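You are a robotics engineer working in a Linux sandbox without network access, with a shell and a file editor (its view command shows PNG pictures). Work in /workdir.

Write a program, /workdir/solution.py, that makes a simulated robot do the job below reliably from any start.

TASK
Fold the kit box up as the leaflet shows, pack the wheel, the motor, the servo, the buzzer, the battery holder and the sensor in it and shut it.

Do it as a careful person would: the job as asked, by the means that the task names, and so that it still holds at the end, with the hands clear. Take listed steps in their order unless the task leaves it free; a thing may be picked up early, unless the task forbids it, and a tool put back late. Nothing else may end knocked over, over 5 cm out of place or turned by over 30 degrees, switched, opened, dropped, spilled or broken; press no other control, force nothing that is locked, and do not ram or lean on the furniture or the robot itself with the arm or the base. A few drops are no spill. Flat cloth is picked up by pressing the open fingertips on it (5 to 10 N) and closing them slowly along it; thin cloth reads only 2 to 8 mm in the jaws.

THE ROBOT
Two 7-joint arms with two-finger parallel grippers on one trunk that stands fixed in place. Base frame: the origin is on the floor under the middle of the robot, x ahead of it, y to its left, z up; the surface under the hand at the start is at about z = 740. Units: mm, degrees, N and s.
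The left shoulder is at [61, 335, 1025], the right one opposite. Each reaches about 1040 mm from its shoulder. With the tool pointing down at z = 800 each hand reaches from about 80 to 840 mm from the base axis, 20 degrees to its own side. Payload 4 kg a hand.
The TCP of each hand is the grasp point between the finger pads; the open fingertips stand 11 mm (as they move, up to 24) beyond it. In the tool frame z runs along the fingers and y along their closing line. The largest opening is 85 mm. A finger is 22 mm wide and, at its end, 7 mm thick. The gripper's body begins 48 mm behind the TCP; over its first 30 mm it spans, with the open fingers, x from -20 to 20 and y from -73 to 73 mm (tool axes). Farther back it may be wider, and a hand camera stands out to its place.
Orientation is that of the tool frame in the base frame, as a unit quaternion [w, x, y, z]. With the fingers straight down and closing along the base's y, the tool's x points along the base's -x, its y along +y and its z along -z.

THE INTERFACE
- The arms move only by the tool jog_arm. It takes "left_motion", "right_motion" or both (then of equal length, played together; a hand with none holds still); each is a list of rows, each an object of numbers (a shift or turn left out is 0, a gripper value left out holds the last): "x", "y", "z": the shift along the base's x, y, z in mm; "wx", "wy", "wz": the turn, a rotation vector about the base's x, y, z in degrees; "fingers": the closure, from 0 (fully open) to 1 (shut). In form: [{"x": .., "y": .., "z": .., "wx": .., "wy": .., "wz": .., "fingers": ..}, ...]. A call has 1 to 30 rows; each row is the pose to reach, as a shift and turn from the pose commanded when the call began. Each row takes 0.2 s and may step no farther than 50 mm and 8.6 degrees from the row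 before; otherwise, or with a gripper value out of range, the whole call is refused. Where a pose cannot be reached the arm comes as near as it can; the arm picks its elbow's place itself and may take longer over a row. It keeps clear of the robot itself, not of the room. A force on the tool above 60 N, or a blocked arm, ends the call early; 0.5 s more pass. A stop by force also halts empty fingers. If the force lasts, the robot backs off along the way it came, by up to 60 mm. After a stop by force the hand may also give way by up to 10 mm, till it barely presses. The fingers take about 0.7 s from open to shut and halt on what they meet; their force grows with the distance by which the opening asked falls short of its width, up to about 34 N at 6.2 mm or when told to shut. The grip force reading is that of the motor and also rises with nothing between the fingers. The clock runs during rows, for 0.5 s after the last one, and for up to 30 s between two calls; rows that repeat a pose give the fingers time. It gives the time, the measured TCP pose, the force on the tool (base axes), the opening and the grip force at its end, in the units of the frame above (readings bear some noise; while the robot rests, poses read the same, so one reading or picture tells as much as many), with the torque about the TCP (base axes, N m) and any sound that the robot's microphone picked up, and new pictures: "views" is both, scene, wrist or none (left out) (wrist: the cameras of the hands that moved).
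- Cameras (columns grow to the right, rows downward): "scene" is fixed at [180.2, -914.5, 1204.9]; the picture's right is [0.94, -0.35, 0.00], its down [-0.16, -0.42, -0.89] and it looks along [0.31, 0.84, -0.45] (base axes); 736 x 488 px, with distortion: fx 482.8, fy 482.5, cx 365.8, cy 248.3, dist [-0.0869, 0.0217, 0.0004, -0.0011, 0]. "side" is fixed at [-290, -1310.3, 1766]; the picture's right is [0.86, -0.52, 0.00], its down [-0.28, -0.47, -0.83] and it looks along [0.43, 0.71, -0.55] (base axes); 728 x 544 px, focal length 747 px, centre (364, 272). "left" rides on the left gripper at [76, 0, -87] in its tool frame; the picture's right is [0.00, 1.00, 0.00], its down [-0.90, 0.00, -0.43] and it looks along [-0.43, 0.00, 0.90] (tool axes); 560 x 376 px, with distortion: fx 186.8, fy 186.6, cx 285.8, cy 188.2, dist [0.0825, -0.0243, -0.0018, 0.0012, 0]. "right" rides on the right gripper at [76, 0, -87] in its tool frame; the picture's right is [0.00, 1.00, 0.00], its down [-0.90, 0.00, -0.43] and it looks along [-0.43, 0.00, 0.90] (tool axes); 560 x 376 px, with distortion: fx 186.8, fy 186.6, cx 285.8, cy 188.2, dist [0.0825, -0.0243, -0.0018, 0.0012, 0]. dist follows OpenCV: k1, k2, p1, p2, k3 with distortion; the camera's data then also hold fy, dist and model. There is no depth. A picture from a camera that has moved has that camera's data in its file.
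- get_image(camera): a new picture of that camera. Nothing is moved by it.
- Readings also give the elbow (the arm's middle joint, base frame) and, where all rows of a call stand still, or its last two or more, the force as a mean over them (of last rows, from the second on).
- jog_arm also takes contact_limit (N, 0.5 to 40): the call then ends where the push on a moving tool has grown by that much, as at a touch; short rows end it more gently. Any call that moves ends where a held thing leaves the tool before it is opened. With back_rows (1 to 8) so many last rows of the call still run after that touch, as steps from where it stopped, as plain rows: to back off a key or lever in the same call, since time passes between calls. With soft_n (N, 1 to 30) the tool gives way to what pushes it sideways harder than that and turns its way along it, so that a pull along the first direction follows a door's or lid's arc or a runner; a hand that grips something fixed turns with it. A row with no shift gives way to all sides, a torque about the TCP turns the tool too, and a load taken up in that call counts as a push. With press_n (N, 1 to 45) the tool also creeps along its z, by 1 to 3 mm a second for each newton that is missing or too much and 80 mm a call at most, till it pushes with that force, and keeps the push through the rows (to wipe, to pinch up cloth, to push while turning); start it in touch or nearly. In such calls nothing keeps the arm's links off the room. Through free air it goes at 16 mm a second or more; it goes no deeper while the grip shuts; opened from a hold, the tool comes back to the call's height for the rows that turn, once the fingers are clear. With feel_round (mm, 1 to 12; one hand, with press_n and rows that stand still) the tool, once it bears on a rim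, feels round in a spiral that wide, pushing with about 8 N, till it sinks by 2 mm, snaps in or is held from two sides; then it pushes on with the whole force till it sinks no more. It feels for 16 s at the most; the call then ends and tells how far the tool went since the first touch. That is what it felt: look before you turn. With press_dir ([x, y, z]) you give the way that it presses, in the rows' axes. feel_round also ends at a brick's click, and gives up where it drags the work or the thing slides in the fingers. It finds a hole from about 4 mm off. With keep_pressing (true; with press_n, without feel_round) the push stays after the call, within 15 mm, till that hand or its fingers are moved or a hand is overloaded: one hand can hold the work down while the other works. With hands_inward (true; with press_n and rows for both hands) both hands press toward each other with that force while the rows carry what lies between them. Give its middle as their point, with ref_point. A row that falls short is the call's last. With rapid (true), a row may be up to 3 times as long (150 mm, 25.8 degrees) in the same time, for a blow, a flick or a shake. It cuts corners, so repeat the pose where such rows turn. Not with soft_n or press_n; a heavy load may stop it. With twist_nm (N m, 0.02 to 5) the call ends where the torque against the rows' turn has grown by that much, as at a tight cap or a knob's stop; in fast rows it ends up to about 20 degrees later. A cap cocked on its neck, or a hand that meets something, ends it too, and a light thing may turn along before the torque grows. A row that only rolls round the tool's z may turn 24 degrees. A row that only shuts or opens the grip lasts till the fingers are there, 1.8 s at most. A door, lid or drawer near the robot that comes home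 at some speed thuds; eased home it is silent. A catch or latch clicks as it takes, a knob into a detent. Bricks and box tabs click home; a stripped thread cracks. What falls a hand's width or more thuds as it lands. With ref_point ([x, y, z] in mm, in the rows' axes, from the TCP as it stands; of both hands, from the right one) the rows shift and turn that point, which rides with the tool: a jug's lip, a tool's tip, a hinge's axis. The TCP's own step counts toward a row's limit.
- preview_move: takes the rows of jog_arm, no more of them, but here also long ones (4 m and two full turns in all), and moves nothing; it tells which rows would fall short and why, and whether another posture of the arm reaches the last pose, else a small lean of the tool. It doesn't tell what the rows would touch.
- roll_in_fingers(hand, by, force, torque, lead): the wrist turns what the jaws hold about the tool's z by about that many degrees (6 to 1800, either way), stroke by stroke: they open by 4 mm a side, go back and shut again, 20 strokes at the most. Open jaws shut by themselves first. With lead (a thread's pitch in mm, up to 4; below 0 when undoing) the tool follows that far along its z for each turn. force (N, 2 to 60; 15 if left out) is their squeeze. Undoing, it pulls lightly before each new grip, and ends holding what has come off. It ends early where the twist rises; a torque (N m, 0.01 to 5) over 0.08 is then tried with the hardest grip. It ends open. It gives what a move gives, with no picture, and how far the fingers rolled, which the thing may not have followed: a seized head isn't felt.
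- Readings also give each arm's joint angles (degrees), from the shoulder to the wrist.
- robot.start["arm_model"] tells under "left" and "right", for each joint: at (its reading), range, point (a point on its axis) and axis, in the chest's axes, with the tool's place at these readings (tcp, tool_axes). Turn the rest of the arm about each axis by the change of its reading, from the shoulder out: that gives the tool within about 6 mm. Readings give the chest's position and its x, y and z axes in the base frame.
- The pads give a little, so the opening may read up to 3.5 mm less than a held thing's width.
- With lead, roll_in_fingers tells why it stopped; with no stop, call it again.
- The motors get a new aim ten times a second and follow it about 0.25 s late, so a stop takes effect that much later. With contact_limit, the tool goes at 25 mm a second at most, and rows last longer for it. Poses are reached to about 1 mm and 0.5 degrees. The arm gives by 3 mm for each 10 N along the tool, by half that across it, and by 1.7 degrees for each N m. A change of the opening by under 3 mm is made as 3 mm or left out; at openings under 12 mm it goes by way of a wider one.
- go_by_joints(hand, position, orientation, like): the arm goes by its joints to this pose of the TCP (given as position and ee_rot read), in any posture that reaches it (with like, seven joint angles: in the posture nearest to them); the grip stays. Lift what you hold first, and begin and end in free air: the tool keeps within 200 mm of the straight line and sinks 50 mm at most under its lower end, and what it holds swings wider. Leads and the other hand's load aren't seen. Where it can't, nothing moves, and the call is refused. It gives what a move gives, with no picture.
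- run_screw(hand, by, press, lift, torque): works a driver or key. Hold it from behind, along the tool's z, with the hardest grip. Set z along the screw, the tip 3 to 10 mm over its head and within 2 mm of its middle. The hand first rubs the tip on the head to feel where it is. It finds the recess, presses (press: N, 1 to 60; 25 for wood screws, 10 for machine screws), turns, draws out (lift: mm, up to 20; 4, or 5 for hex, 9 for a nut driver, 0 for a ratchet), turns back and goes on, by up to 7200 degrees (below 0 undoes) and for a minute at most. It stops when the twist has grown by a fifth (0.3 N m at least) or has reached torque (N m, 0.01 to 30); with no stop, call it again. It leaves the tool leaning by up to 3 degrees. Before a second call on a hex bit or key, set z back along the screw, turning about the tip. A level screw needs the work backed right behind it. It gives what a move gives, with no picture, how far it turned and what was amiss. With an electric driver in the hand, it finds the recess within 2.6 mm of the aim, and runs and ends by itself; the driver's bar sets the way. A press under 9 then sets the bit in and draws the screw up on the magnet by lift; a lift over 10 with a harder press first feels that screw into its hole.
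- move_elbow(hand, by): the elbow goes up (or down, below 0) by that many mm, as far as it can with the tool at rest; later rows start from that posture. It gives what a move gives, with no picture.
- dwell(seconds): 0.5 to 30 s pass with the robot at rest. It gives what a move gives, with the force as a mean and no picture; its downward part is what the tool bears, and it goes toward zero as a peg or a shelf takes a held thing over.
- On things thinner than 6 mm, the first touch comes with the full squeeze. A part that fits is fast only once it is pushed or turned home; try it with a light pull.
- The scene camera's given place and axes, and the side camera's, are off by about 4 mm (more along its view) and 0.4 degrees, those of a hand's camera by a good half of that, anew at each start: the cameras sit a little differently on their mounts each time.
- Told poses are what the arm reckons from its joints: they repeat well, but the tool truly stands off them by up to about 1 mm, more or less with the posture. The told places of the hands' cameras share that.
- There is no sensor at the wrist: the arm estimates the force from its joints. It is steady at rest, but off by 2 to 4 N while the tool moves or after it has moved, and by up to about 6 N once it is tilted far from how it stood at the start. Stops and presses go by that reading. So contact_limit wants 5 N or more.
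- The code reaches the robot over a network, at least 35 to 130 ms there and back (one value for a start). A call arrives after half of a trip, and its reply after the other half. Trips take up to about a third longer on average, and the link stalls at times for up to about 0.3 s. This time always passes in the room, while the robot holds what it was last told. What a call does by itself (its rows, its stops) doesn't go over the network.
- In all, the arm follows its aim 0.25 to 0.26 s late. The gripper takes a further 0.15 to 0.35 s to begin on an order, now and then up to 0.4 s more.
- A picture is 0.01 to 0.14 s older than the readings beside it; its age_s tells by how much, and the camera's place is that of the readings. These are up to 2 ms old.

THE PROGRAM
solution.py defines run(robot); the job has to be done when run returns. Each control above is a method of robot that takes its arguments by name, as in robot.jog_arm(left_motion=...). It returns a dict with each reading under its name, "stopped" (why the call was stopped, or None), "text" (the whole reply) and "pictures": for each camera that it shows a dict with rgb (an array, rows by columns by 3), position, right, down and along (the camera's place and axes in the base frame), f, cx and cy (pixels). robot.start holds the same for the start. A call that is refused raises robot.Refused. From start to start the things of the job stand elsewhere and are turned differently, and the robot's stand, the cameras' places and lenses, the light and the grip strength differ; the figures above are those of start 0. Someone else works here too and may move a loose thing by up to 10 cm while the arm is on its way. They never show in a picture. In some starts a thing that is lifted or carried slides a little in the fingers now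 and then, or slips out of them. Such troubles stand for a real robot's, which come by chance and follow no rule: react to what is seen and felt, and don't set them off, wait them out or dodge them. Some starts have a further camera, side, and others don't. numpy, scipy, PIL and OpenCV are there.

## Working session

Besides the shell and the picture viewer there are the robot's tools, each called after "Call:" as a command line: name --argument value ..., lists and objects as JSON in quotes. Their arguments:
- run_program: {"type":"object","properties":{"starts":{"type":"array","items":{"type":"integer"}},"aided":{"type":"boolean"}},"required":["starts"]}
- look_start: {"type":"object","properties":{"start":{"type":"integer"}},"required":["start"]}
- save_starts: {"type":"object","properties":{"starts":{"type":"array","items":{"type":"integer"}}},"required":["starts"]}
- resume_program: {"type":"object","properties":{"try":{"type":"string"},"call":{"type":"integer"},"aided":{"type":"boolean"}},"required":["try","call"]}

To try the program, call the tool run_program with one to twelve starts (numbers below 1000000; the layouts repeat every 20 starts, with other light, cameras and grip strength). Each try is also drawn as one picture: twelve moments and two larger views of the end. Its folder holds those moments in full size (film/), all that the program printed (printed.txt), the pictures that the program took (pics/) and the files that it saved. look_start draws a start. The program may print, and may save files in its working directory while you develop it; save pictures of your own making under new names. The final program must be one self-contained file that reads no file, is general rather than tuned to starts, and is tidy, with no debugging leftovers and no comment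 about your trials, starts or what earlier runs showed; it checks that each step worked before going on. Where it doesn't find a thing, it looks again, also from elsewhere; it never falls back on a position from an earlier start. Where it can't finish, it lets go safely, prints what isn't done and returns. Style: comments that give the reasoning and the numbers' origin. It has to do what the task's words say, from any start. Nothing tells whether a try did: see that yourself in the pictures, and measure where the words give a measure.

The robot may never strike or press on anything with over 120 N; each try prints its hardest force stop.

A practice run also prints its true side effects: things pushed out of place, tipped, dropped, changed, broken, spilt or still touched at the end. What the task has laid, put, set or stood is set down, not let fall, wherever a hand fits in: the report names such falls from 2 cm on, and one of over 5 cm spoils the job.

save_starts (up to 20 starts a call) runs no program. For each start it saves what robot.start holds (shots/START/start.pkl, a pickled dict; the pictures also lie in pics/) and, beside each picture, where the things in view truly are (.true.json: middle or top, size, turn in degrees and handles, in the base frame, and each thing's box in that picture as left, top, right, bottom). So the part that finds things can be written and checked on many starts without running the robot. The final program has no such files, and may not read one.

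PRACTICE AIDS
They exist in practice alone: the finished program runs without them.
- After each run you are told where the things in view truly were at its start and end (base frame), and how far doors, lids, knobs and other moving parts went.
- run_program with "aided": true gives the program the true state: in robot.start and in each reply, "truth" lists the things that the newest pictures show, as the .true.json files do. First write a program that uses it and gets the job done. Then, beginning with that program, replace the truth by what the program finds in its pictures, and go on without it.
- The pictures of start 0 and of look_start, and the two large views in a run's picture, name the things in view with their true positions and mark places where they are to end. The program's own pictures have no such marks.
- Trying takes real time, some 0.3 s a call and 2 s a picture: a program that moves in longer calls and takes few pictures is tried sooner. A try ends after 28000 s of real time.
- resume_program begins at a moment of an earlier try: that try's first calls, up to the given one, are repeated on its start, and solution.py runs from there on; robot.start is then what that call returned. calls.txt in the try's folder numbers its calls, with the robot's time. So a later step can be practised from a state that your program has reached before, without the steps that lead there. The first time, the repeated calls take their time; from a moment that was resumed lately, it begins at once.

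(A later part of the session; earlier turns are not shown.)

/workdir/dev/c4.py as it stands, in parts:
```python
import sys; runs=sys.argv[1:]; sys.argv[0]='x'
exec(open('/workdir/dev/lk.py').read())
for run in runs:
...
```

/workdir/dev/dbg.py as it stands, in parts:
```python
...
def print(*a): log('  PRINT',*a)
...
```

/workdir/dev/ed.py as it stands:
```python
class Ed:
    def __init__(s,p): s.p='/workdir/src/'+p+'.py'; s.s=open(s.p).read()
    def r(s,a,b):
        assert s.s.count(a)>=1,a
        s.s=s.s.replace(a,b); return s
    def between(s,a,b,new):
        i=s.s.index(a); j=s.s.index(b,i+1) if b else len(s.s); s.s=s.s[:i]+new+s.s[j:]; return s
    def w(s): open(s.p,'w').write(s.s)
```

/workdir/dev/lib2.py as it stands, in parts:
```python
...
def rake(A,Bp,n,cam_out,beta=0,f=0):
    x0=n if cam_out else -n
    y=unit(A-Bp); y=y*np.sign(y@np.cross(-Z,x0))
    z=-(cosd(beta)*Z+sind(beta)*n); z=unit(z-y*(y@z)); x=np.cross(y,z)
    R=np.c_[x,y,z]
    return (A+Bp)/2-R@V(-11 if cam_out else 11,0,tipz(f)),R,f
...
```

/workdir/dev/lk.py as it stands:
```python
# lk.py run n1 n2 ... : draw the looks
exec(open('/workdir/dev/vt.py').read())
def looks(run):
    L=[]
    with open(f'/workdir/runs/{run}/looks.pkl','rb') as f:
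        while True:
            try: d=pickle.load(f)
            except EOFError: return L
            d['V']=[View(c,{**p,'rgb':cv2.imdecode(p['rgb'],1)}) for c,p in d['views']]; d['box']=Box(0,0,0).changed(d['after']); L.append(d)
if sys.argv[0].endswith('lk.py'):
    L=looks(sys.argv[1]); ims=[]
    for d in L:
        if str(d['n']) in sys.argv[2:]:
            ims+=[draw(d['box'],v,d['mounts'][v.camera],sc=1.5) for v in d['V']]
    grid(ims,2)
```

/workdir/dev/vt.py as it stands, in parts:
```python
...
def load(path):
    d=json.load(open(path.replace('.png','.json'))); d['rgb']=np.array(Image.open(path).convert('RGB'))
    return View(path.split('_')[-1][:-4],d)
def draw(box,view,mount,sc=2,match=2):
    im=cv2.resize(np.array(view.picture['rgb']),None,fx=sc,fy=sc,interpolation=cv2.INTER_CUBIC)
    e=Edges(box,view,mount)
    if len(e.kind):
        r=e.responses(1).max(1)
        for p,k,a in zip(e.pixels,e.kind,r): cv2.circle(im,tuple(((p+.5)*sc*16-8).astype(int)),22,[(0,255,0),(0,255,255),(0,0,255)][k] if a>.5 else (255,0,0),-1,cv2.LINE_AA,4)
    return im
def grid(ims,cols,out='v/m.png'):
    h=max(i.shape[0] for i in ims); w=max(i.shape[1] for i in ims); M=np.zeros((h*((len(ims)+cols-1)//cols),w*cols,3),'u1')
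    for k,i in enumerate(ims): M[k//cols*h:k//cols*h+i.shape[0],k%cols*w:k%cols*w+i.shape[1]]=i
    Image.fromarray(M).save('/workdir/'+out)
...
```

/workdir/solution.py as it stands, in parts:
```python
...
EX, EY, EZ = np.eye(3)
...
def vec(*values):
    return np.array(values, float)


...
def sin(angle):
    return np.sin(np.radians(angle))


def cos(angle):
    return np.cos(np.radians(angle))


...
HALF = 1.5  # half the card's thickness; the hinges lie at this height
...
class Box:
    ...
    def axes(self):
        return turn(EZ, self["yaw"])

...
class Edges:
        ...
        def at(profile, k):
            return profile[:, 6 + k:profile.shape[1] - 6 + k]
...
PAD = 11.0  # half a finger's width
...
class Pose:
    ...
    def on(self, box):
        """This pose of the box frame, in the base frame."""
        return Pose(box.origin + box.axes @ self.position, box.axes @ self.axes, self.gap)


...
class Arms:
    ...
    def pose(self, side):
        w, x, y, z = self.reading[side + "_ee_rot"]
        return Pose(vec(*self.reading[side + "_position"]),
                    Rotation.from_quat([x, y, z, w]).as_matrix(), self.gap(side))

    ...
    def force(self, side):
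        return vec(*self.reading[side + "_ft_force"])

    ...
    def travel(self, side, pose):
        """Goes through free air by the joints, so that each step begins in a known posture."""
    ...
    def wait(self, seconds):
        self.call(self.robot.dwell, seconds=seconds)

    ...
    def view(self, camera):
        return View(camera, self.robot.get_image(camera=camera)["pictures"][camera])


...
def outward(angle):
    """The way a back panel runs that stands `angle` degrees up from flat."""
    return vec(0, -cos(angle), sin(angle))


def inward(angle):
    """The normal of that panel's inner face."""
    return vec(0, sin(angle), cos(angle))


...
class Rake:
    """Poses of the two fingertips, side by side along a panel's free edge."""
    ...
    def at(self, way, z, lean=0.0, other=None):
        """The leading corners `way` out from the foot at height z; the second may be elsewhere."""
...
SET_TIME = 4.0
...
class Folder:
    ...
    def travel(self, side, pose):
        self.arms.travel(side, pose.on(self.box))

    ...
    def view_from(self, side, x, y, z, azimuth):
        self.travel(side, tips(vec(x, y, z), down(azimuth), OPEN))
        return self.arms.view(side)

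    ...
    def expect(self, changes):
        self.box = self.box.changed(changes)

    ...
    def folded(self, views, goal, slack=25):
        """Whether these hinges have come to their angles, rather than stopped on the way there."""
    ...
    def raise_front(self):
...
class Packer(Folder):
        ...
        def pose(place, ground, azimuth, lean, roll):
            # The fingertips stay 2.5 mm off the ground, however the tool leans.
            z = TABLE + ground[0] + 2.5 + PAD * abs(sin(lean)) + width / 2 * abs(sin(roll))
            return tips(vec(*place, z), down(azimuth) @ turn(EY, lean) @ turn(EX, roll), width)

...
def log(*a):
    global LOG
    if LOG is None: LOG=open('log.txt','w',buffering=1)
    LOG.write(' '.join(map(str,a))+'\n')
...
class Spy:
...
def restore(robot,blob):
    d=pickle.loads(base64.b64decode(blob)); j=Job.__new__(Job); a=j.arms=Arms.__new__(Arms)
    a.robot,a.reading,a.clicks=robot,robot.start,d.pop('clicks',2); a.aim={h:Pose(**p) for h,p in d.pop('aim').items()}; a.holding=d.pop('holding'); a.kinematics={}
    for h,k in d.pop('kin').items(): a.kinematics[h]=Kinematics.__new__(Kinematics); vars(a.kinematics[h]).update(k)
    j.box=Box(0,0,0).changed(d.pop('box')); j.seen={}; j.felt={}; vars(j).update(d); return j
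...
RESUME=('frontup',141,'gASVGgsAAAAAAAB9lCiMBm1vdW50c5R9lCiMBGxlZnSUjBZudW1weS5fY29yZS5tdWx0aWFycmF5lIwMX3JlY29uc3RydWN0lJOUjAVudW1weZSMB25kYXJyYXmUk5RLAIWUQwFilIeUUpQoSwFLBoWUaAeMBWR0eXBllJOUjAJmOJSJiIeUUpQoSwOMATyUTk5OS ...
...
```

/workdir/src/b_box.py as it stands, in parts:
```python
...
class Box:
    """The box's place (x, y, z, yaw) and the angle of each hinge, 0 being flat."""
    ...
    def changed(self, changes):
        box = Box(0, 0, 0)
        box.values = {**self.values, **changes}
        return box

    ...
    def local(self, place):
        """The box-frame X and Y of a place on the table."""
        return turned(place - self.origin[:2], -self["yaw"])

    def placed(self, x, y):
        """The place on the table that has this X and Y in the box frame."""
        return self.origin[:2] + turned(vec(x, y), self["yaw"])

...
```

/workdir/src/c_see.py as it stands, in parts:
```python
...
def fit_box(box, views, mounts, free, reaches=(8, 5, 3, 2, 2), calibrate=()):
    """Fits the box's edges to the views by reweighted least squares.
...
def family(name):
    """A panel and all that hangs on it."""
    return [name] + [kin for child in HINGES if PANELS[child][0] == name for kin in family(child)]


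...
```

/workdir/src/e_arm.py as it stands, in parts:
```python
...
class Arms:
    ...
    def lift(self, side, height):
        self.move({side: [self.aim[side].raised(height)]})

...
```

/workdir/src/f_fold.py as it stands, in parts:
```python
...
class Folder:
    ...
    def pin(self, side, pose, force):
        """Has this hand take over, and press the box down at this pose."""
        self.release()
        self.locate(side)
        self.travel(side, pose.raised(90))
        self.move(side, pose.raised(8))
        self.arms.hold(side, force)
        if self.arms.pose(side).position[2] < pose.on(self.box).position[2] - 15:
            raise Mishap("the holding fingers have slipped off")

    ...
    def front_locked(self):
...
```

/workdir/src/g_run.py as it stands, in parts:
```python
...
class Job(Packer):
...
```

Call:
resume_program --try "076_start11" --call 141 --aided true

```text
start 11: the program ran to its end; ended at 372 s after 69 calls; force stops 0; side effects: kit box is still touched; picture: runs/077_start11/film.png
truly, at the start (base frame, mm): kit box middle [477.0, -133.0, 741.0], turned 159.0 degrees; wheel middle [500.0, 188.0, 758.0], turned 130.0 degrees; kit box inside top [476.0, -135.0, 743.0], turned 159.0 degrees; motor middle [570.0, 248.0, 760.0], turned -138.0 degrees; servo middle [519.0, 309.0, 759.0], turned -143.0 degrees; buzzer middle [447.0, 253.0, 758.0], turned -145.0 degrees; battery holder middle [644.0, 310.0, 758.0], turned -142.0 degrees; sensor middle [593.0, 371.0, 758.0], turned -137.0 degrees; goods board middle [551.0, 284.0, 744.0], turned 130.0 degrees; kit box right side middle [362.0, -90.0, 741.0], turned to 0.0 degrees (shut 90.0, open 0.0); kit box right front ear middle [404.0, 20.0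, 741.0], turned to -0.0 degrees (shut 90.0, open 0.0); kit box front wall middle [519.0, -23.0, 741.0], turned to -0.0 degrees (shut 90.0, open 0.0); kit box wall top middle [530.0, 5.0, 741.0], turned to -0.0 degrees (shut 90.0, open 0.0); kit box right back ear middle [320.0, -199.0, 741.0], turned to 0.0 degrees (shut 90.0, open 0.0); kit box inner wall middle [540.0, 32.0, 741.0], turned to -0.0 degrees (shut 90.0, open 0.0); kit box back wall middle [435.0, -244.0, 741.0], turned to -0.0 degrees (shut 90.0, open 0.0)
truly, at the end (base frame, mm): kit box middle [461.0, -140.0, 741.0], turned 170.0 degrees; wheel middle [500.0, 188.0, 758.0], turned 130.0 degrees; kit box inside top [461.0, -142.0, 743.0], turned 170.0 degrees; motor middle [570.0, 248.0, 760.0], turned -138.0 degrees; servo middle [519.0, 309.0, 759.0], turned -143.0 degrees; buzzer middle [447.0, 253.0, 758.0], turned -145.0 degrees; battery holder middle [644.0, 310.0, 758.0], turned -142.0 degrees; sensor middle [593.0, 371.0, 758.0], turned -137.0 degrees; kit box back wall middle [441.0, -257.0, 742.0], turned to 0.3 degrees (shut 90.0, open 0.0); kit box right back ear middle [377.0, -217.0, 770.0], turned to 85.6 degrees (shut 90.0, open 0.0); kit box left back ear middle [514.0, -241.0, 770.0], turned to 85.4 degrees (shut 90.0, open 0.0); kit box inner wall middle [486.0, 2.0, 809.0], turned to 1.0 degrees (shut 90.0, open 0.0); kit box right side middle [364.0, -123.0, 768.0], turned to 85.0 degrees (shut 90.0, open 0.0); kit box left side middle [558.0, -157.0, 768.0], turned to 85.9 degrees (shut 90.0, open 0.0); kit box wall top middle [483.0, -14.0, 785.0], turned to 5.8 degrees (shut 90.0, open 0.0); kit box front wall middle [480.0, -33.0, 762.0], turned to 49.8 degrees (shut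 90.0, open 0.0)
truly, parts that move: kit box right side turns from 90 (shut) to 0 (open) degrees: 0 at the start, 0 to 147 on the way, 85 at the end; kit box right front ear turns from 90 (shut) to 0 (open) degrees: -0 at the start, -28.1 to 147.9 on the way, 85.7 at the end; kit box front wall turns from 90 (shut) to 0 (open) degrees: -0 at the start, -0 to 90.5 on the way, 49.8 at the end; kit box wall top turns from 90 (shut) to 0 (open) degrees: -0 at the start, -0 to 18.6 on the way, 5.8 at the end; kit box right back ear turns from 90 (shut) to 0 (open) degrees: 0 at the start, -28 to 147.9 on the way, 85.6 at the end; kit box inner wall turns from 90 (shut) to 0 (open) degrees: -0 at the start, -0 to 13.9 on the way, 1 at the end; kit box back wall turns from 90 (shut) to 0 (open) degrees: -0 at the start, -0 to 0.4 on the way, 0.3 at the end; kit box left back ear turns from 90 (shut) to 0 (open) degrees: 0 at the start, -37.8 to 147.7 on the way, 85.4 at the end
```

```bash
cd /workdir && cut -c1-110 runs/077_start11/log.txt
```

```text
    144 go_ e210 l[-1,-2,0]g85 r[-1,-2,36]g0 x=461 y=-139 yaw=-10 back=0 ear--=86 ear+-=85 side-=86 side+=87 i
    147 jog e208 l[-1,-2,0]g85 r[-1,-2,36]g0
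    150 jog e206 l[-2,0,-1]g85 r[-1,-2,36]g0
    153 jog e186 l[-1,-1,0]g85 r[-1,-2,36]g0
    156 jog e184 l[0,2,1]g85 r[-1,-2,36]g0
    159 jog e180 l[3,10,4]g86 r[-1,-2,35]g0
    162 jog e175 l[2,10,0]g85 r[-1,-3,36]g0 inner=3 top=3 front=3
    165 jog e168 l[4,14,3]g85 r[-1,-3,36]g0
    168 jog e167 l[4,12,1]g85 r[-1,-4,36]g0
    171 jog e172 l[0,12,2]g86 r[-1,-3,36]g0
    174 jog e172 l[-1,11,5]g86 r[-1,-4,36]g0
    177 jog e191 l[1,7,0]g85 r[-1,-4,36]g0 inner=5 top=6 front=5
    180 jog e211 l[0,7,0]g85 r[-2,-4,36]g0 inner=11 top=12 front=9
    183 jog e229 l[0,5,-1]g85 r[-2,-4,36]g0 inner=14 top=15 front=18
    186 jog e248 l[0,3,1]g85 r[-1,-4,36]g0 top=19 front=31
    189 jog e265 l[1,2,-2]g85 r[-1,-4,36]g0 inner=7 top=13 front=54 ear-+=86 ear++=86
    192 jog e268 l[1,2,0]g85 r[-2,-4,36]g0 inner=2 top=8 front=73 ear-+=87 ear++=87
    195 jog e258 l[2,2,0]g85 r[-1,-4,36]g0 top=6 front=83 ear-+=89 ear++=89
    198 jog e254 l[0,2,3]g85 r[-2,-4,36]g0 front=90 ear-+=90 ear++=90
    201 dwe e254 l[0,2,3]g85 r[-2,-4,36]g0
    204 jog e294 l[1,-2,0]g85 r[-2,-4,37]g0 front=50 ear-+=86 ear++=86
    207 jog e324 l[-1,0,0]g85 r[-2,-4,36]g0
    210 jog e327 l[1,-2,0]g85 r[-2,-4,36]g0
```

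```bash
cd /workdir && cat dev/vt.py | head -30; ls runs/077_start11/pics | head -20 | tr '\n' ' '; cat > dev/c5.py <<'E'
import sys; sys.argv=['x']
exec(open('/workdir/dev/lk.py').read())
import base64
st=pickle.loads(base64.b64decode(pickle.load(open('/workdir/runs/076_start11/states.pkl','rb'))['frontup'][1]))
b=Box(0,0,0).changed(st['box']); M=st['mounts']; print(b['x'],b['y'],b['yaw'],[d['T'] for d in looks('076_start11') if d['n']==141])
ims=[]
for f in sorted(glob.glob('/workdir/runs/077_start11/pics/*_left.png'))[:6]:
    v=load(f); b2,_,q=fit_box(b,[v],M,dict(x=5,y=5,yaw=2))
    print(f[-12:],round(v.picture['position'][2]-740),b.local(b2.placed(0,203)).round(1),round(b2['yaw']-b['yaw'],2),round(q,2)); ims.append(draw(b2,v,M['left'],sc=1))
grid(ims,3)
E
python3 dev/c5.py
```

```text
import json,glob,sys,pickle,time
from PIL import Image
exec(''.join(open(f'/workdir/src/{n}.py').read() for n in('a_base','b_box','c_see')))
def load(path):
    d=json.load(open(path.replace('.png','.json'))); d['rgb']=np.array(Image.open(path).convert('RGB'))
    return View(path.split('_')[-1][:-4],d)
def draw(box,view,mount,sc=2,match=2):
    im=cv2.resize(np.array(view.picture['rgb']),None,fx=sc,fy=sc,interpolation=cv2.INTER_CUBIC)
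    e=Edges(box,view,mount)
    if len(e.kind):
        r=e.responses(1).max(1)
        for p,k,a in zip(e.pixels,e.kind,r): cv2.circle(im,tuple(((p+.5)*sc*16-8).astype(int)),22,[(0,255,0),(0,255,255),(0,0,255)][k] if a>.5 else (255,0,0),-1,cv2.LINE_AA,4)
    return im
def grid(ims,cols,out='v/m.png'):
    h=max(i.shape[0] for i in ims); w=max(i.shape[1] for i in ims); M=np.zeros((h*((len(ims)+cols-1)//cols),w*cols,3),'u1')
    for k,i in enumerate(ims): M[k//cols*h:k//cols*h+i.shape[0],k%cols*w:k%cols*w+i.shape[1]]=i
    Image.fromarray(M).save('/workdir/'+out)
M0={k:np.zeros(6) for k in('left','right','scene','side')}
np.set_printoptions(suppress=True,precision=2,linewidth=200)
173_left.json 173_left.png 175_scene.json 175_scene.png 176_left.json 176_left.png 178_scene.json 178_scene.png 179_left.json 179_left.png 181_scene.json 181_scene.png 182_left.json 182_left.png 184_scene.json 184_scene.png 185_left.json 185_left.png 187_scene.json 187_scene.png 460.5452256986428 -141.40795432740651 -9.96764413664381 [{'x': 461.0, 'y': -139.0, 'yaw': -10.0, 'back': 0.3, ('ear', 1, -1): 85.4, ('ear', -1, -1): 85.6, ('ear', -1, 1): 85.7, ('side', 1): 86.7, ('side', -1): 85.8, 'front': 0.3, 'top': -0.0, 'inner': -0.0}]
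173_left.png 248 [  0.2 203.4] -0.02 0.62
176_left.png 208 [  0.5 203.2] -0.13 0.54
179_left.png 207 [  0.2 203.3] -0.02 0.56
182_left.png 187 [  0.3 203.6] -0.08 0.53
185_left.png 105 [  0.2 204. ] 0.01 0.36
188_left.png 98 [  0.3 203.8] 0.02 0.32
```

View /workdir/v/m.png

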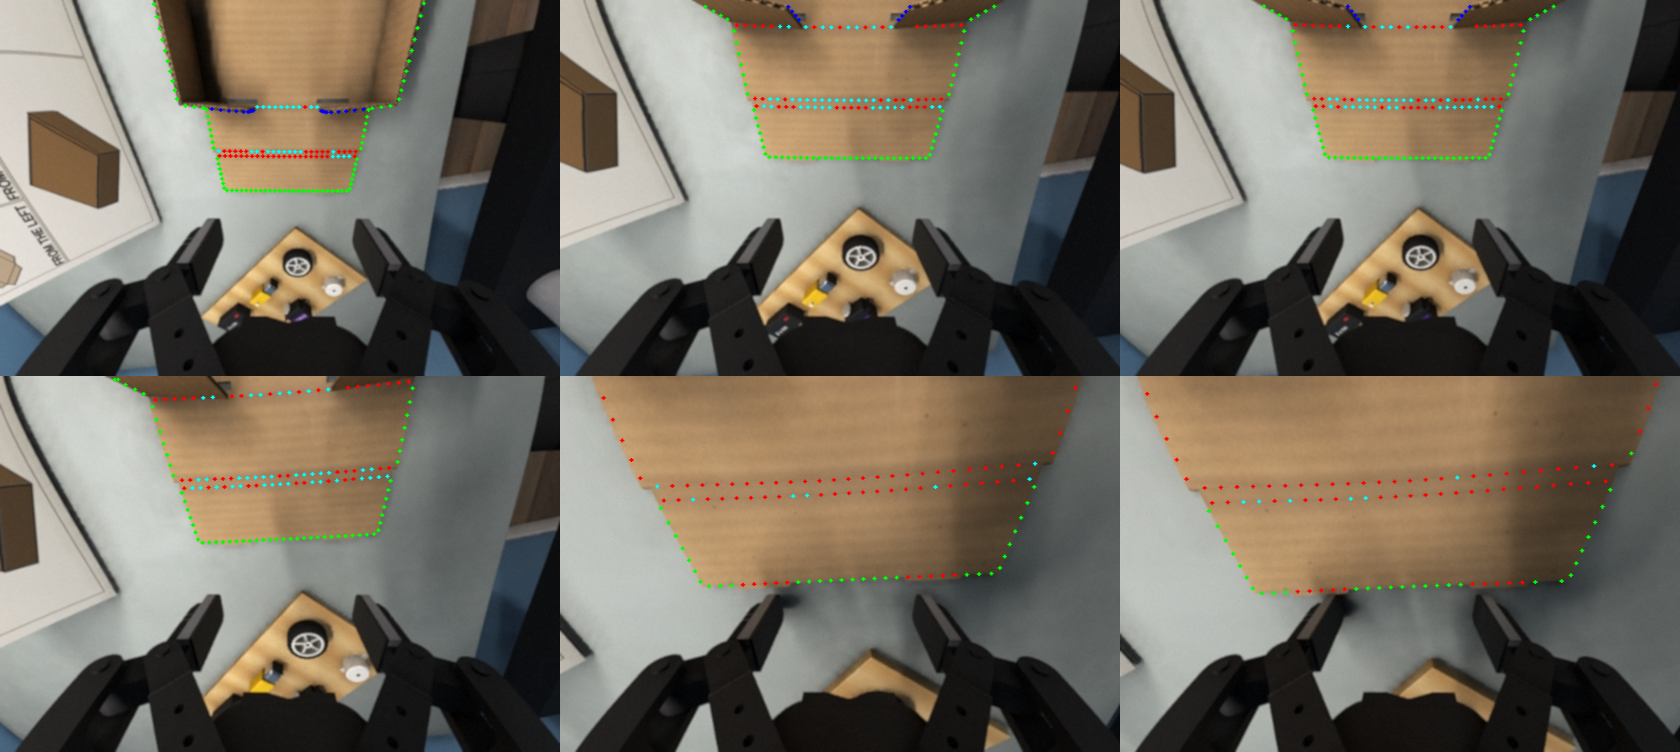

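```bash
cd /workdir && python3 - <<'E'
import sys; sys.path.insert(0,'dev')
from ed import Ed
e=Ed('f_fold')
e.r('''                    x=-self.camera * PAD)
''','''                    x=-self.camera * PAD)

    def under(self, hinge, length, angle, lean, below, beyond):
        """The fingers carrying the edge of a strip that stands `angle` up from its hinge.

        Their tips lie `below` the edge, and their faces press `beyond` it.
        """
        return self.at(hinge + length * cos(angle) - below * sin(lean) - beyond * cos(lean),
                       HALF + length * sin(angle) - below * cos(lean) + beyond * sin(lean), lean)
''')
e.between('''        poses = []
        for front, bend in ((6, 8.5)''','''        self.arms.wait(SET_TIME)
        self.move("left", rake.at(150''','''        # Leaning, the fingers carry the edge with a light push; a hard one would buckle the strip.
        self.move("left", *(rake.under(91.5, 111.5, *row) for row in (
            (10, 15, 12, 4), (16, 25, 14, 3), (25, 25, 16, 3), (40, 25, 18, 3), (55, 25, 20, 3))),
            rake.at(110, 62, 25), rake.at(97, 42, 25), rake.at(92, 40, 25), step=8)
''')
e.r('''        def at_end(angle, lean, below, beyond):
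            end = vec(0, -91.5, HALF) + 269 * outward(angle)
            _, y, z = end - below * inward(-lean) - beyond * outward(-lean)
            return rake.at(-y, z, lean)

''','''        at_end = partial(rake.under, 91.5, 269)

''')
e.r('''        rake = Rake(vec(0, 0, 0), -EY, EX)

        at_end''','''        rake = Rake(vec(0, 0, 0), -EY, EX)
        at_end''')
e.w()
E
python3 - <<'E'
exec(''.join(open(f'/workdir/src/{n}.py').read() for n in('a_base','b_box','c_see','d_parts','e_arm','f_fold')))
r=Rake(vec(0,0,0),-EY,EX)
def at_end(angle, lean, below, beyond):
    end = vec(0, -91.5, HALF) + 269 * outward(angle)
    _, y, z = end - below * inward(-lean) - beyond * outward(-lean)
    return r.at(-y, z, lean)
print(at_end(20,25,15,3).position, r.under(91.5,269,20,25,15,3).position)
E
cat > dev/fu.sh <<'X'
./mkd '' '' 076_start11 frontup 2>/dev/null; cat >> solution.py <<E
CAMS=()
def run(robot):
    global SPY; SPY=spy=Spy(robot,RESUME[1]); j=restore(spy,RESUME[2]); spy.job=j; spy.step='x'
    j.expect({'y':j.box['y']+$1}); j.arms.view('left')
    mv=j.move
    def move(side,*poses,**o):
        for p in poses: mv(side,p,**o)
    j.move=move; spy.verbose=1; j.raise_front(); spy.verbose=0; j.folded([j.view_from("left", 0, 150, 170, 0)],{'front':48})
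E
X
bash dev/fu.sh -3
```

```text
[   0.         -349.89265294   86.61593698] [   0.         -349.89265294   86.61593698]
```

Call:
resume_program --try "076_start11" --call 141 --aided true

```text
start 11: the program ran to its end; ended at 374 s after 27 calls; force stops 0; side effects: kit box is still touched; picture: runs/078_start11/film.png
truly, at the start (base frame, mm): kit box middle [477.0, -133.0, 741.0], turned 159.0 degrees; wheel middle [500.0, 188.0, 758.0], turned 130.0 degrees; kit box inside top [476.0, -135.0, 743.0], turned 159.0 degrees; motor middle [570.0, 248.0, 760.0], turned -138.0 degrees; servo middle [519.0, 309.0, 759.0], turned -143.0 degrees; buzzer middle [447.0, 253.0, 758.0], turned -145.0 degrees; battery holder middle [644.0, 310.0, 758.0], turned -142.0 degrees; sensor middle [593.0, 371.0, 758.0], turned -137.0 degrees; goods board middle [551.0, 284.0, 744.0], turned 130.0 degrees; kit box right side middle [362.0, -90.0, 741.0], turned to 0.0 degrees (shut 90.0, open 0.0); kit box right front ear middle [404.0, 20.0, 741.0], turned to -0.0 degrees (shut 90.0, open 0.0); kit box front wall middle [519.0, -23.0, 741.0], turned to -0.0 degrees (shut 90.0, open 0.0); kit box wall top middle [530.0, 5.0, 741.0], turned to -0.0 degrees (shut 90.0, open 0.0); kit box right back ear middle [320.0, -199.0, 741.0], turned to 0.0 degrees (shut 90.0, open 0.0); kit box inner wall middle [540.0, 32.0, 741.0], turned to -0.0 degrees (shut 90.0, open 0.0); kit box back wall middle [435.0, -244.0, 741.0], turned to -0.0 degrees (shut 90.0, open 0.0)
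truly, at the end (base frame, mm): kit box middle [461.0, -142.0, 741.0], turned 170.0 degrees; wheel middle [500.0, 188.0, 758.0], turned 130.0 degrees; kit box inside top [461.0, -143.0, 743.0], turned 170.0 degrees; motor middle [570.0, 248.0, 760.0], turned -138.0 degrees; servo middle [519.0, 309.0, 759.0], turned -143.0 degrees; buzzer middle [447.0, 253.0, 758.0], turned -145.0 degrees; battery holder middle [644.0, 310.0, 758.0], turned -142.0 degrees; sensor middle [593.0, 371.0, 758.0], turned -137.0 degrees; kit box back wall middle [440.0, -258.0, 742.0], turned to 0.4 degrees (shut 90.0, open 0.0); kit box right back ear middle [377.0, -219.0, 770.0], turned to 85.6 degrees (shut 90.0, open 0.0); kit box left back ear middle [513.0, -243.0, 770.0], turned to 85.4 degrees (shut 90.0, open 0.0); kit box right side middle [364.0, -125.0, 768.0], turned to 85.7 degrees (shut 90.0, open 0.0); kit box left side middle [558.0, -159.0, 768.0], turned to 86.4 degrees (shut 90.0, open 0.0); kit box lid middle [421.0, -369.0, 742.0], turned to -0.4 degrees (shut 90.0, open 0.0); kit box left front ear middle [545.0, -65.0, 770.0], turned to 85.9 degrees (shut 90.0, open 0.0); kit box right front ear middle [409.0, -41.0, 770.0], turned to 85.7 degrees (shut 90.0, open 0.0)
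truly, parts that move: kit box right side turns from 90 (shut) to 0 (open) degrees: 0 at the start, 0 to 85.8 on the way, 85.7 at the end; kit box right front ear turns from 90 (shut) to 0 (open) degrees: -0 at the start, -0 to 88.9 on the way, 85.7 at the end; kit box front wall turns from 90 (shut) to 0 (open) degrees: -0 at the start, -0.1 to 2.9 on the way, 0.1 at the end; kit box wall top turns from 90 (shut) to 0 (open) degrees: -0 at the start, -1.5 to 14.7 on the way, -1.5 at the end; kit box right back ear turns from 90 (shut) to 0 (open) degrees: 0 at the start, 0 to 85.6 on the way, 85.6 at the end; kit box inner wall turns from 90 (shut) to 0 (open) degrees: -0 at the start, -0 to 29.1 on the way, 19 at the end; kit box back wall turns from 90 (shut) to 0 (open) degrees: -0 at the start, -0 to 0.4 on the way, 0.4 at the end; kit box left back ear turns from 90 (shut) to 0 (open) degrees: 85.4 at the start, 85.4 to 85.4 on the way, 85.4 at the end
```

```bash
cd /workdir && sed 's/ r\[.*g0//; s/jog e[0-9]* //; s/g8.//' runs/078_start11/log.txt | cut -c5-90 | tr '\n' '|'; bash dev/fu.sh 3
```

```text
143 go_ e208 l[-1,-2,0] x=461 y=-139 yaw=-10 back=0 ear--=86 ear+-=85 side-=86 side+=8|144 l[-1,-2,1]|145 l[0,0,-2]|146 l[-1,-1,0]|147 l[0,0,3]|148 l[3,9,5]|149 l[3,11,3]|150 l[1,15,2]|151 l[2,14,2]|152 l[0,15,3]|153 l[0,14,3]|154 l[1,18,0] top=2 inner=2 front=3|155 l[2,19,4] top=11 inner=12 front=-0|156 l[2,12,8] top=15 inner=29|157 l[0,0,-1] top=-2 inner=19 ear++=86|158 l[0,1,0]|159 l[0,-1,0]|160 l[1,0,0]|161 l[-1,0,1] ear-+=89 ear++=89|162 dwe e253 l[-1,0,0]|163 l[1,-3,1] ear-+=86 ear++=86|164 l[0,0,-1]|165 l[0,1,-1]|ok 168 460,-144,-10.0 d[0.0, 0.2, -0.1] err[-0.8, -1.9, -0.0] q0.58 front=5/0 (inner 1|
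```

Call:
resume_program --try "076_start11" --call 141 --aided true

```text
start 11: the program ran to its end; ended at 373 s after 27 calls; force stops 0; side effects: kit box is still touched; picture: runs/079_start11/film.png
truly, at the start (base frame, mm): kit box middle [477.0, -133.0, 741.0], turned 159.0 degrees; wheel middle [500.0, 188.0, 758.0], turned 130.0 degrees; kit box inside top [476.0, -135.0, 743.0], turned 159.0 degrees; motor middle [570.0, 248.0, 760.0], turned -138.0 degrees; servo middle [519.0, 309.0, 759.0], turned -143.0 degrees; buzzer middle [447.0, 253.0, 758.0], turned -145.0 degrees; battery holder middle [644.0, 310.0, 758.0], turned -142.0 degrees; sensor middle [593.0, 371.0, 758.0], turned -137.0 degrees; goods board middle [551.0, 284.0, 744.0], turned 130.0 degrees; kit box right side middle [362.0, -90.0, 741.0], turned to 0.0 degrees (shut 90.0, open 0.0); kit box right front ear middle [404.0, 20.0, 741.0], turned to -0.0 degrees (shut 90.0, open 0.0); kit box front wall middle [519.0, -23.0, 741.0], turned to -0.0 degrees (shut 90.0, open 0.0); kit box wall top middle [530.0, 5.0, 741.0], turned to -0.0 degrees (shut 90.0, open 0.0); kit box right back ear middle [320.0, -199.0, 741.0], turned to 0.0 degrees (shut 90.0, open 0.0); kit box inner wall middle [540.0, 32.0, 741.0], turned to -0.0 degrees (shut 90.0, open 0.0); kit box back wall middle [435.0, -244.0, 741.0], turned to -0.0 degrees (shut 90.0, open 0.0)
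truly, at the end (base frame, mm): kit box middle [461.0, -139.0, 741.0], turned 170.0 degrees; wheel middle [500.0, 188.0, 758.0], turned 130.0 degrees; kit box inside top [461.0, -141.0, 743.0], turned 170.0 degrees; motor middle [570.0, 248.0, 760.0], turned -138.0 degrees; servo middle [519.0, 309.0, 759.0], turned -143.0 degrees; buzzer middle [447.0, 253.0, 758.0], turned -145.0 degrees; battery holder middle [644.0, 310.0, 758.0], turned -142.0 degrees; sensor middle [593.0, 371.0, 758.0], turned -137.0 degrees; kit box back wall middle [441.0, -256.0, 742.0], turned to 0.3 degrees (shut 90.0, open 0.0); kit box right back ear middle [377.0, -216.0, 770.0], turned to 85.6 degrees (shut 90.0, open 0.0); kit box left back ear middle [514.0, -241.0, 770.0], turned to 85.4 degrees (shut 90.0, open 0.0); kit box inner wall middle [487.0, 7.0, 806.0], turned to 1.2 degrees (shut 90.0, open 0.0); kit box right side middle [364.0, -122.0, 768.0], turned to 85.1 degrees (shut 90.0, open 0.0); kit box left side middle [558.0, -157.0, 768.0], turned to 86.0 degrees (shut 90.0, open 0.0); kit box wall top middle [484.0, -12.0, 783.0], turned to 1.3 degrees (shut 90.0, open 0.0); kit box front wall middle [480.0, -32.0, 761.0], turned to 47.7 degrees (shut 90.0, open 0.0)
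truly, parts that move: kit box right side turns from 90 (shut) to 0 (open) degrees: 0 at the start, 0 to 85.8 on the way, 85.1 at the end; kit box right front ear turns from 90 (shut) to 0 (open) degrees: -0 at the start, -0 to 89.3 on the way, 85.7 at the end; kit box front wall turns from 90 (shut) to 0 (open) degrees: -0 at the start, -0 to 88 on the way, 47.7 at the end; kit box wall top turns from 90 (shut) to 0 (open) degrees: -0 at the start, -0 to 12.7 on the way, 1.3 at the end; kit box right back ear turns from 90 (shut) to 0 (open) degrees: 0 at the start, 0 to 85.6 on the way, 85.6 at the end; kit box inner wall turns from 90 (shut) to 0 (open) degrees: -0 at the start, -0 to 11.7 on the way, 1.2 at the end; kit box back wall turns from 90 (shut) to 0 (open) degrees: -0 at the start, -0 to 0.4 on the way, 0.3 at the end; kit box left back ear turns from 90 (shut) to 0 (open) degrees: 85.4 at the start, 85.4 to 85.4 on the way, 85.4 at the end
```

```bash
cd /workdir && sed 's/ r\[.*g0//; s/jog e[0-9]* //; s/g8.//' runs/079_start11/log.txt | cut -c5-90 | tr '\n' '|'
```

```text
143 go_ e211 l[0,-2,0] x=461 y=-139 yaw=-10 back=0 ear--=86 ear+-=85 side-=86 side+=87|144 l[-1,-3,0]|145 l[1,1,-1]|146 l[-1,-1,-1]|147 l[-2,0,-1]|148 l[0,6,1]|149 l[2,6,0] top=2 inner=2 front=4|150 l[2,9,2]|151 l[0,9,0]|152 l[2,7,-1]|153 l[-1,8,1]|154 l[0,6,0] top=5 inner=5 front=7|155 l[0,4,0] top=8 inner=7 front=9|156 l[0,4,1] top=12 inner=11 front=14|157 l[0,3,-2] front=29|158 l[1,4,2] top=9 inner=8 front=48 ear++=86|159 l[0,2,-1] top=3 inner=2 ear-+=87 front=72 ear++=87|160 l[0,3,2] top=1 inner=1 ear-+=88 front=81 ear++=88|161 l[0,3,2] front=87|162 dwe e256 l[0,3,2]|163 l[-1,-2,0] ear-+=86 front=48 ear++=86|164 l[0,-4,0]|165 l[-1,-2,-1]|ok 168 461,-142,-10.0 d[-0.0, -0.0, -0.0]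 err[-0.3, -3.2, 0.0] q0.62 front=49/48|
```

```bash
cd /workdir && ./mkd '' '' 076_start11 frontup 2>/dev/null; cat >> solution.py <<'E'
def run(robot):
    global SPY; SPY=spy=Spy(robot,RESUME[1]); j=restore(spy,RESUME[2]); spy.job=j; spy.step='x'
    rake=Rake(vec(0,0,0),EY,EX); j.travel("left", rake.at(210, 110)); j.move('left',rake.at(209,8,other=(218,8)))
    for sq in (-2,0,1,2,3,4,5,6,7,3):
        p=rake.at(203-sq,-.5,other=(212-sq,-.5)); j.move('left',rake.at(208,-.5,other=(217,-.5)),p,step=5)
        m=j.arms.pose('left'); a=p.on(j.box); corner=rake.foot+(203-sq)*EY-.5*EZ+46*EX
        local=p.axes.T@(corner-p.position); got=j.box.axes.T@(m.position+m.axes@local-j.box.origin)
        log(sq,got.round(1),(j.box.axes.T@(m.position-a.position)).round(1),j.arms.force('left').round(1))
E
```

```text
(no output)
```

Call:
resume_program --try "076_start11" --call 141 --aided true

```text
start 11: the program ran to its end; ended at 354 s after 13 calls; force stops 0; side effects: kit box is still touched; kit box inner is still touched; picture: runs/080_start11/film.png
truly, at the start (base frame, mm): kit box middle [477.0, -133.0, 741.0], turned 159.0 degrees; wheel middle [500.0, 188.0, 758.0], turned 130.0 degrees; kit box inside top [476.0, -135.0, 743.0], turned 159.0 degrees; motor middle [570.0, 248.0, 760.0], turned -138.0 degrees; servo middle [519.0, 309.0, 759.0], turned -143.0 degrees; buzzer middle [447.0, 253.0, 758.0], turned -145.0 degrees; battery holder middle [644.0, 310.0, 758.0], turned -142.0 degrees; sensor middle [593.0, 371.0, 758.0], turned -137.0 degrees; goods board middle [551.0, 284.0, 744.0], turned 130.0 degrees; kit box right side middle [362.0, -90.0, 741.0], turned to 0.0 degrees (shut 90.0, open 0.0); kit box right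 front ear middle [404.0, 20.0, 741.0], turned to -0.0 degrees (shut 90.0, open 0.0); kit box front wall middle [519.0, -23.0, 741.0], turned to -0.0 degrees (shut 90.0, open 0.0); kit box wall top middle [530.0, 5.0, 741.0], turned to -0.0 degrees (shut 90.0, open 0.0); kit box right back ear middle [320.0, -199.0, 741.0], turned to 0.0 degrees (shut 90.0, open 0.0); kit box inner wall middle [540.0, 32.0, 741.0], turned to -0.0 degrees (shut 90.0, open 0.0); kit box back wall middle [435.0, -244.0, 741.0], turned to -0.0 degrees (shut 90.0, open 0.0)
truly, at the end (base frame, mm): kit box middle [461.0, -140.0, 741.0], turned 170.0 degrees; wheel middle [500.0, 188.0, 758.0], turned 130.0 degrees; kit box inside top [461.0, -142.0, 743.0], turned 170.0 degrees; motor middle [570.0, 248.0, 760.0], turned -138.0 degrees; servo middle [519.0, 309.0, 759.0], turned -143.0 degrees; buzzer middle [447.0, 253.0, 758.0], turned -145.0 degrees; battery holder middle [644.0, 310.0, 758.0], turned -142.0 degrees; sensor middle [593.0, 371.0, 758.0], turned -137.0 degrees; kit box inner wall middle [493.0, 35.0, 742.0], turned to -0.0 degrees (shut 90.0, open 0.0); kit box back wall middle [440.0, -256.0, 742.0], turned to 0.3 degrees (shut 90.0, open 0.0); kit box wall top middle [488.0, 6.0, 742.0], turned to -0.0 degrees (shut 90.0, open 0.0); kit box right back ear middle [377.0, -217.0, 770.0], turned to 85.6 degrees (shut 90.0, open 0.0); kit box left back ear middle [513.0, -241.0, 770.0], turned to 85.4 degrees (shut 90.0, open 0.0); kit box front wall middle [482.0, -23.0, 742.0], turned to -0.0 degrees (shut 90.0, open 0.0); kit box right side middle [364.0, -122.0, 768.0], turned to 85.8 degrees (shut 90.0, open 0.0); kit box left side middle [558.0, -157.0, 768.0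], turned to 86.6 degrees (shut 90.0, open 0.0)
truly, parts that move: kit box right side turns from 90 (shut) to 0 (open) degrees: 0 at the start, 0 to 85.8 on the way, 85.8 at the end; kit box right front ear turns from 90 (shut) to 0 (open) degrees: -0 at the start, -0 to 85.7 on the way, 85.7 at the end; kit box front wall turns from 90 (shut) to 0 (open) degrees: -0 at the start, -0 to 0.3 on the way, -0 at the end; kit box wall top turns from 90 (shut) to 0 (open) degrees: -0 at the start, -0 to -0 on the way, -0 at the end; kit box right back ear turns from 90 (shut) to 0 (open) degrees: 0 at the start, 0 to 85.6 on the way, 85.6 at the end; kit box inner wall turns from 90 (shut) to 0 (open) degrees: -0 at the start, -0 to -0 on the way, -0 at the end; kit box back wall turns from 90 (shut) to 0 (open) degrees: -0 at the start, -0 to 0.4 on the way, 0.3 at the end; kit box left back ear turns from 90 (shut) to 0 (open) degrees: 85.4 at the start, 85.4 to 85.4 on the way, 85.4 at the end
```

```bash
cd /workdir && cat runs/080_start11/log.txt
```

```text
-2 [ 4.650e+01  2.071e+02 -2.000e-01] [0.4 1.8 0.6] [ 0.3  2.1 -0.6]
0 [ 4.690e+01  2.069e+02 -2.000e-01] [0.8 3.4 0.6] [-1.   5.5  0.2]
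1 [ 47.3 206.9  -0.4] [1.1 4.3 0.3] [1.1 7.6 1.3]
2 [ 47.2 206.9  -0.3] [1.1 5.2 0.5] [ 1.6  8.5 -0.1]
3 [ 47.  206.7  -0.3] [0.8 5.9 0.5] [1.5 9.6 0.4]
4 [ 47.1 206.5  -0.3] [0.9 6.7 0.5] [ 1.8 10.1  0.9]
5 [ 4.720e+01  2.065e+02 -2.000e-01] [1.  7.5 0.6] [ 1.2 11.   0.6]
6 [ 47.2 206.3  -0.3] [0.9 8.2 0.6] [ 1.1 12.7  2.7]
7 [ 47.4 206.2  -0.4] [1.1 9.1 0.5] [ 1.3 12.6  0.9]
3 [ 46.9 206.2  -0.3] [0.7 5.5 0.4] [0.1 9.2 1.8]
```

```bash
cd /workdir && cat > solution.py <<'E'
import numpy as np, cv2
def run(robot):
    out=[]
    for c in('right','scene'):
        r=robot.get_image(camera=c); im=np.asarray(r['pictures'][c]['rgb'])[...,::-1]; out.append(cv2.resize(im[60:400,150:650] if c=='scene' else im,(560,376)))
        print([(t['name'][8:],t.get('now')) for t in r['truth'] if 'side' in t['name'] or 'ear' in t['name']])
    print(r['left_ft_force'],r['right_ft_force']); cv2.imwrite('m.png',np.hstack(out))
E
```

```text
(no output)
```

Call:
resume_program --try "076_start15" --call 87 --aided true

```text
start 15: the program crashed; ended at 175 s after 2 calls; force stops 0; side effects: kit box is still touched; picture: runs/081_start15/film.png
truly, at the start (base frame, mm): kit box middle [412.0, -80.0, 741.0], turned -164.0 degrees; wheel middle [518.0, 267.0, 758.0], turned -90.0 degrees; kit box inside top [413.0, -82.0, 743.0], turned -164.0 degrees; motor middle [427.0, 265.0, 760.0], turned 2.0 degrees; servo middle [427.0, 186.0, 759.0], turned -3.0 degrees; buzzer middle [518.0, 183.0, 758.0], turned -5.0 degrees; battery holder middle [330.0, 264.0, 758.0], turned -2.0 degrees; sensor middle [330.0, 184.0, 758.0], turned 3.0 degrees; goods board middle [418.0, 225.0, 744.0], turned -90.0 degrees; kit box front wall middle [380.0, 34.0, 741.0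], turned to -0.0 degrees (shut 90.0, open 0.0); kit box right side middle [294.0, -114.0, 741.0], turned to 0.0 degrees (shut 90.0, open 0.0); kit box wall top middle [371.0, 62.0, 741.0], turned to -0.0 degrees (shut 90.0, open 0.0); kit box right front ear middle [262.0, -1.0, 741.0], turned to -0.0 degrees (shut 90.0, open 0.0); kit box inner wall middle [363.0, 91.0, 741.0], turned to -0.0 degrees (shut 90.0, open 0.0); kit box left side middle [531.0, -46.0, 741.0], turned to 0.0 degrees (shut 90.0, open 0.0); kit box back wall middle [445.0, -194.0, 741.0], turned to -0.0 degrees (shut 90.0, open 0.0)
truly, at the end (base frame, mm): kit box middle [435.0, -139.0, 741.0], turned 180.0 degrees; wheel middle [518.0, 267.0, 758.0], turned -90.0 degrees; kit box inside top [435.0, -140.0, 743.0], turned 180.0 degrees; motor middle [427.0, 265.0, 760.0], turned 2.0 degrees; servo middle [427.0, 186.0, 759.0], turned -3.0 degrees; buzzer middle [518.0, 183.0, 758.0], turned -5.0 degrees; battery holder middle [330.0, 264.0, 758.0], turned -2.0 degrees; sensor middle [330.0, 184.0, 758.0], turned 3.0 degrees; kit box right side middle [319.0, -138.0, 760.0], turned to 43.0 degrees (shut 90.0, open 0.0); kit box front wall middle [436.0, -20.0, 741.0], turned to 0.0 degrees (shut 90.0, open 0.0); kit box wall top middle [436.0, 9.0, 742.0], turned to 0.0 degrees (shut 90.0, open 0.0); kit box right back ear middle [318.0, -255.0, 760.0], turned to 0.0 degrees (shut 90.0, open 0.0); kit box inner wall middle [436.0, 39.0, 742.0], turned to -0.0 degrees (shut 90.0, open 0.0); kit box left front ear middle [546.0, -25.0, 767.0], turned to -24.7 degrees (shut 90.0, open 0.0); kit box left side middle [532.0, -139.0, 768.0], turned to 87.2 degrees (shut 90.0, open 0.0); kit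 box right front ear middle [320.0, -20.0, 760.0], turned to 0.0 degrees (shut 90.0, open 0.0)
truly, parts that move: kit box front wall turns from 90 (shut) to 0 (open) degrees: -0 at the start, -0 to 0.1 on the way, 0 at the end; kit box right side turns from 90 (shut) to 0 (open) degrees: 0 at the start, 0 to 89.8 on the way, 43 at the end; kit box wall top turns from 90 (shut) to 0 (open) degrees: -0 at the start, -0 to -0 on the way, 0 at the end; kit box right front ear turns from 90 (shut) to 0 (open) degrees: -0 at the start, -0 to -0 on the way, 0 at the end; kit box inner wall turns from 90 (shut) to 0 (open) degrees: -0 at the start, -0 to -0 on the way, -0 at the end; kit box left side turns from 90 (shut) to 0 (open) degrees: 0 at the start, 0 to 153.8 on the way, 87.2 at the end; kit box back wall turns from 90 (shut) to 0 (open) degrees: -0 at the start, -0 to 0.1 on the way, 0 at the end; kit box right back ear turns from 90 (shut) to 0 (open) degrees: 0 at the start, 0 to 0 on the way, 0 at the end
[('inside', None), ('right side', 43.0), ('right back ear', 0.0), ('left front ear', -24.7), ('left side', 87.2), ('right front ear', 0.0)]
[('inside', None), ('right side', 43.0), ('right back ear', 0.0), ('left front ear', -24.7), ('left side', 87.2), ('right front ear', 0.0)]
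Traceback (most recent call last):
  File "solution.py", line 7, in run
    print(r['left_ft_force'],r['right_ft_force']); cv2.imwrite('m.png',np.hstack(out))
          ~^^^^^^^^^^^^^^^^^
KeyError: 'left_ft_force'
```

View /workdir/runs/081_start15/m.png

```text
The path /workdir/runs/081_start15/m.png does not exist. Please provide a valid path.
```

```bash
cd /workdir && python3 - <<'E'
import sys; sys.path.insert(0,'dev')
from ed import Ed
e=Ed('f_fold')
e.between('    def get_under(self','    # ---- steps 2 and 3','''    def feel_edge(self, side, rake, edge):
        """Corrects the box's place by a touch on an edge, which is surer than the cameras' 3 mm."""
        touch = rake.at(edge - 4, LOW, other=(edge - 4 + STAGGER, LOW))
        self.move(side, rake.at(edge + 5, LOW, other=(edge + 5 + STAGGER, LOW)), touch, step=5)
        out = self.box.axes @ rake.out
        short = (self.arms.pose(side).position - touch.on(self.box).position) @ out
        # Set askew, the finger meets the edge 1 mm before its middle gets there.
        if short > 1.5:
            x, y, _ = self.box.origin + (short - 5) * out
            self.expect({"x": x, "y": y})

    def get_under(self, side, rake, edge, squeeze, rise):
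        """Gets both fingertips below an edge that lies flat on the table.

        One finger presses against the edge and lifts it by friction, the other takes it over
        lower down, and the first then follows.
        """
        near, far = edge - squeeze, edge - squeeze + STAGGER
        self.move(side, *(rake.at(edge + 6, z, other=(edge + 6 + STAGGER, z)) for z in (90, 8)))
        self.feel_edge(side, rake, edge)
        self.move(side, rake.at(near, LOW, other=(far, LOW)), step=5)
        self.move(side, rake.at(near, rise, other=(far, LOW)),
                  *(rake.at(*first, other=(near, LOW))
                    for first in ((near, rise), (far, rise), (far, LOW), (near, LOW))), step=2.7)

''')
e.r('''SET_TIME = 4.0
''','''SET_TIME = 4.0
LOW = -0.5  # fingertips at this height graze the table, and so meet the whole of a card's edge
STAGGER = 8.0  # keeps the second finger off an edge, though the first gives way by some 4 mm
''')
e.r('''(90, 14, 2)):''','''(100, 14, 2)):''')
e.r('''        self.move("right", rake.at(55.5, 22), rake.at(37.5, 24),
                  *map(arc, np.linspace(90, peak, 7)), step=12)''','''        # The finger climbs with the edge: pushed level, a side under 45 degrees would jam on it.
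        self.move("right", rake.at(55.5, 22), rake.at(50, 14), rake.at(29, 33), rake.at(17, 39),
                  *map(arc, np.linspace(90, peak, 7)), step=12)''')
e.between('    def front_locked(self):','    # ---- steps 7','''    def front_locked(self):
        """Locked, the roll has known angles, and it draws the sides square by their ears."""
        self.arms.lift("left", 40)
        views = [self.view_from("left", 0, 150, 170, 0)]
        locked = {"front": 89.5, "top": 94, "inner": 85}
        if self.arms.clicks >= 2:
            self.expect({hinge: 90 for s in (-1, 1) for hinge in family(("side", s))})
        if not (self.folded(views, locked, 15) and self.arms.clicks >= 2):
            return False
        self.expect(locked)
        return True

''')
e.w()
E
cat >> dev/dbg.py <<'E'
_fe=Job.feel_edge
def feel_edge(j,side,rake,edge):
    b=j.box; _fe(j,side,rake,edge); log(f"  touch {SPY.n} {(j.box.origin-b.origin)@(b.axes@rake.out):.1f} F{np.linalg.norm(j.arms.force(side)[:2]):.0f}")
Job.feel_edge=feel_edge
E
cat > dev/c6.py <<'E'
import sys; runs=sys.argv[1:]; sys.argv[0]='x'
exec(open('/workdir/dev/lk.py').read())
ims=[]
for run in runs:
    for d in looks(run):
        if d['step']=='roll':
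            T=d['T']; b=d['box'].changed({k:T[k] for k in('x','y','yaw')}|{"front": 89.5, "top": 94, "inner": 85}|{h:90 for s in(-1,1) for h in family(('side',s))})
            b2,_,q=fit_box(b,d['V'],d['mounts'],dict(x=5,y=5,yaw=2,front=10,top=10,inner=10)); b3,_,q3=fit_box(b,d['V'],d['mounts'],dict(x=5,y=5,yaw=2))
            print(run,[round(b2[k],1) for k in('front','top','inner')],round(b2['y']-T['y'],1),round(q,2),round(b3['y']-T['y'],1),round(q3,2)); ims.append(draw(b3,d['V'][0],d['mounts']['left'],sc=2)[:500,250:900])
grid(ims[:2],2)
E
python3 dev/c6.py 076_start{6,7,12,13,14,15,16,17,18}
```

```text
076_start6 [np.float64(80.3), np.float64(95.0), np.float64(85.1)] -0.9 0.79 -0.8 0.81
076_start7 [np.float64(80.5), np.float64(94.5), np.float64(85.1)] -1.2 0.76 -0.9 0.82
076_start12 [np.float64(80.3), np.float64(95.2), np.float64(85.1)] -0.6 0.78 -0.4 0.81
076_start13 [np.float64(80.2), np.float64(95.6), np.float64(85.2)] -0.6 0.7 -1.3 0.79
076_start14 [np.float64(79.6), np.float64(94.8), np.float64(85.1)] -1.1 0.79 -1.2 0.81
076_start15 [np.float64(80.2), np.float64(95.5), np.float64(85.1)] -0.4 0.77 -0.4 0.82
076_start16 [np.float64(89.4), np.float64(97.3), np.float64(85.9)] -0.2 0.79 -0.1 0.79
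076_start17 [np.float64(81.8), np.float64(94.2), np.float64(85.0)] 0.5 0.78 -0.2 0.82
076_start18 [np.float64(79.1), np.float64(94.5), np.float64(85.0)] -1.8 0.77 -1.9 0.82
```

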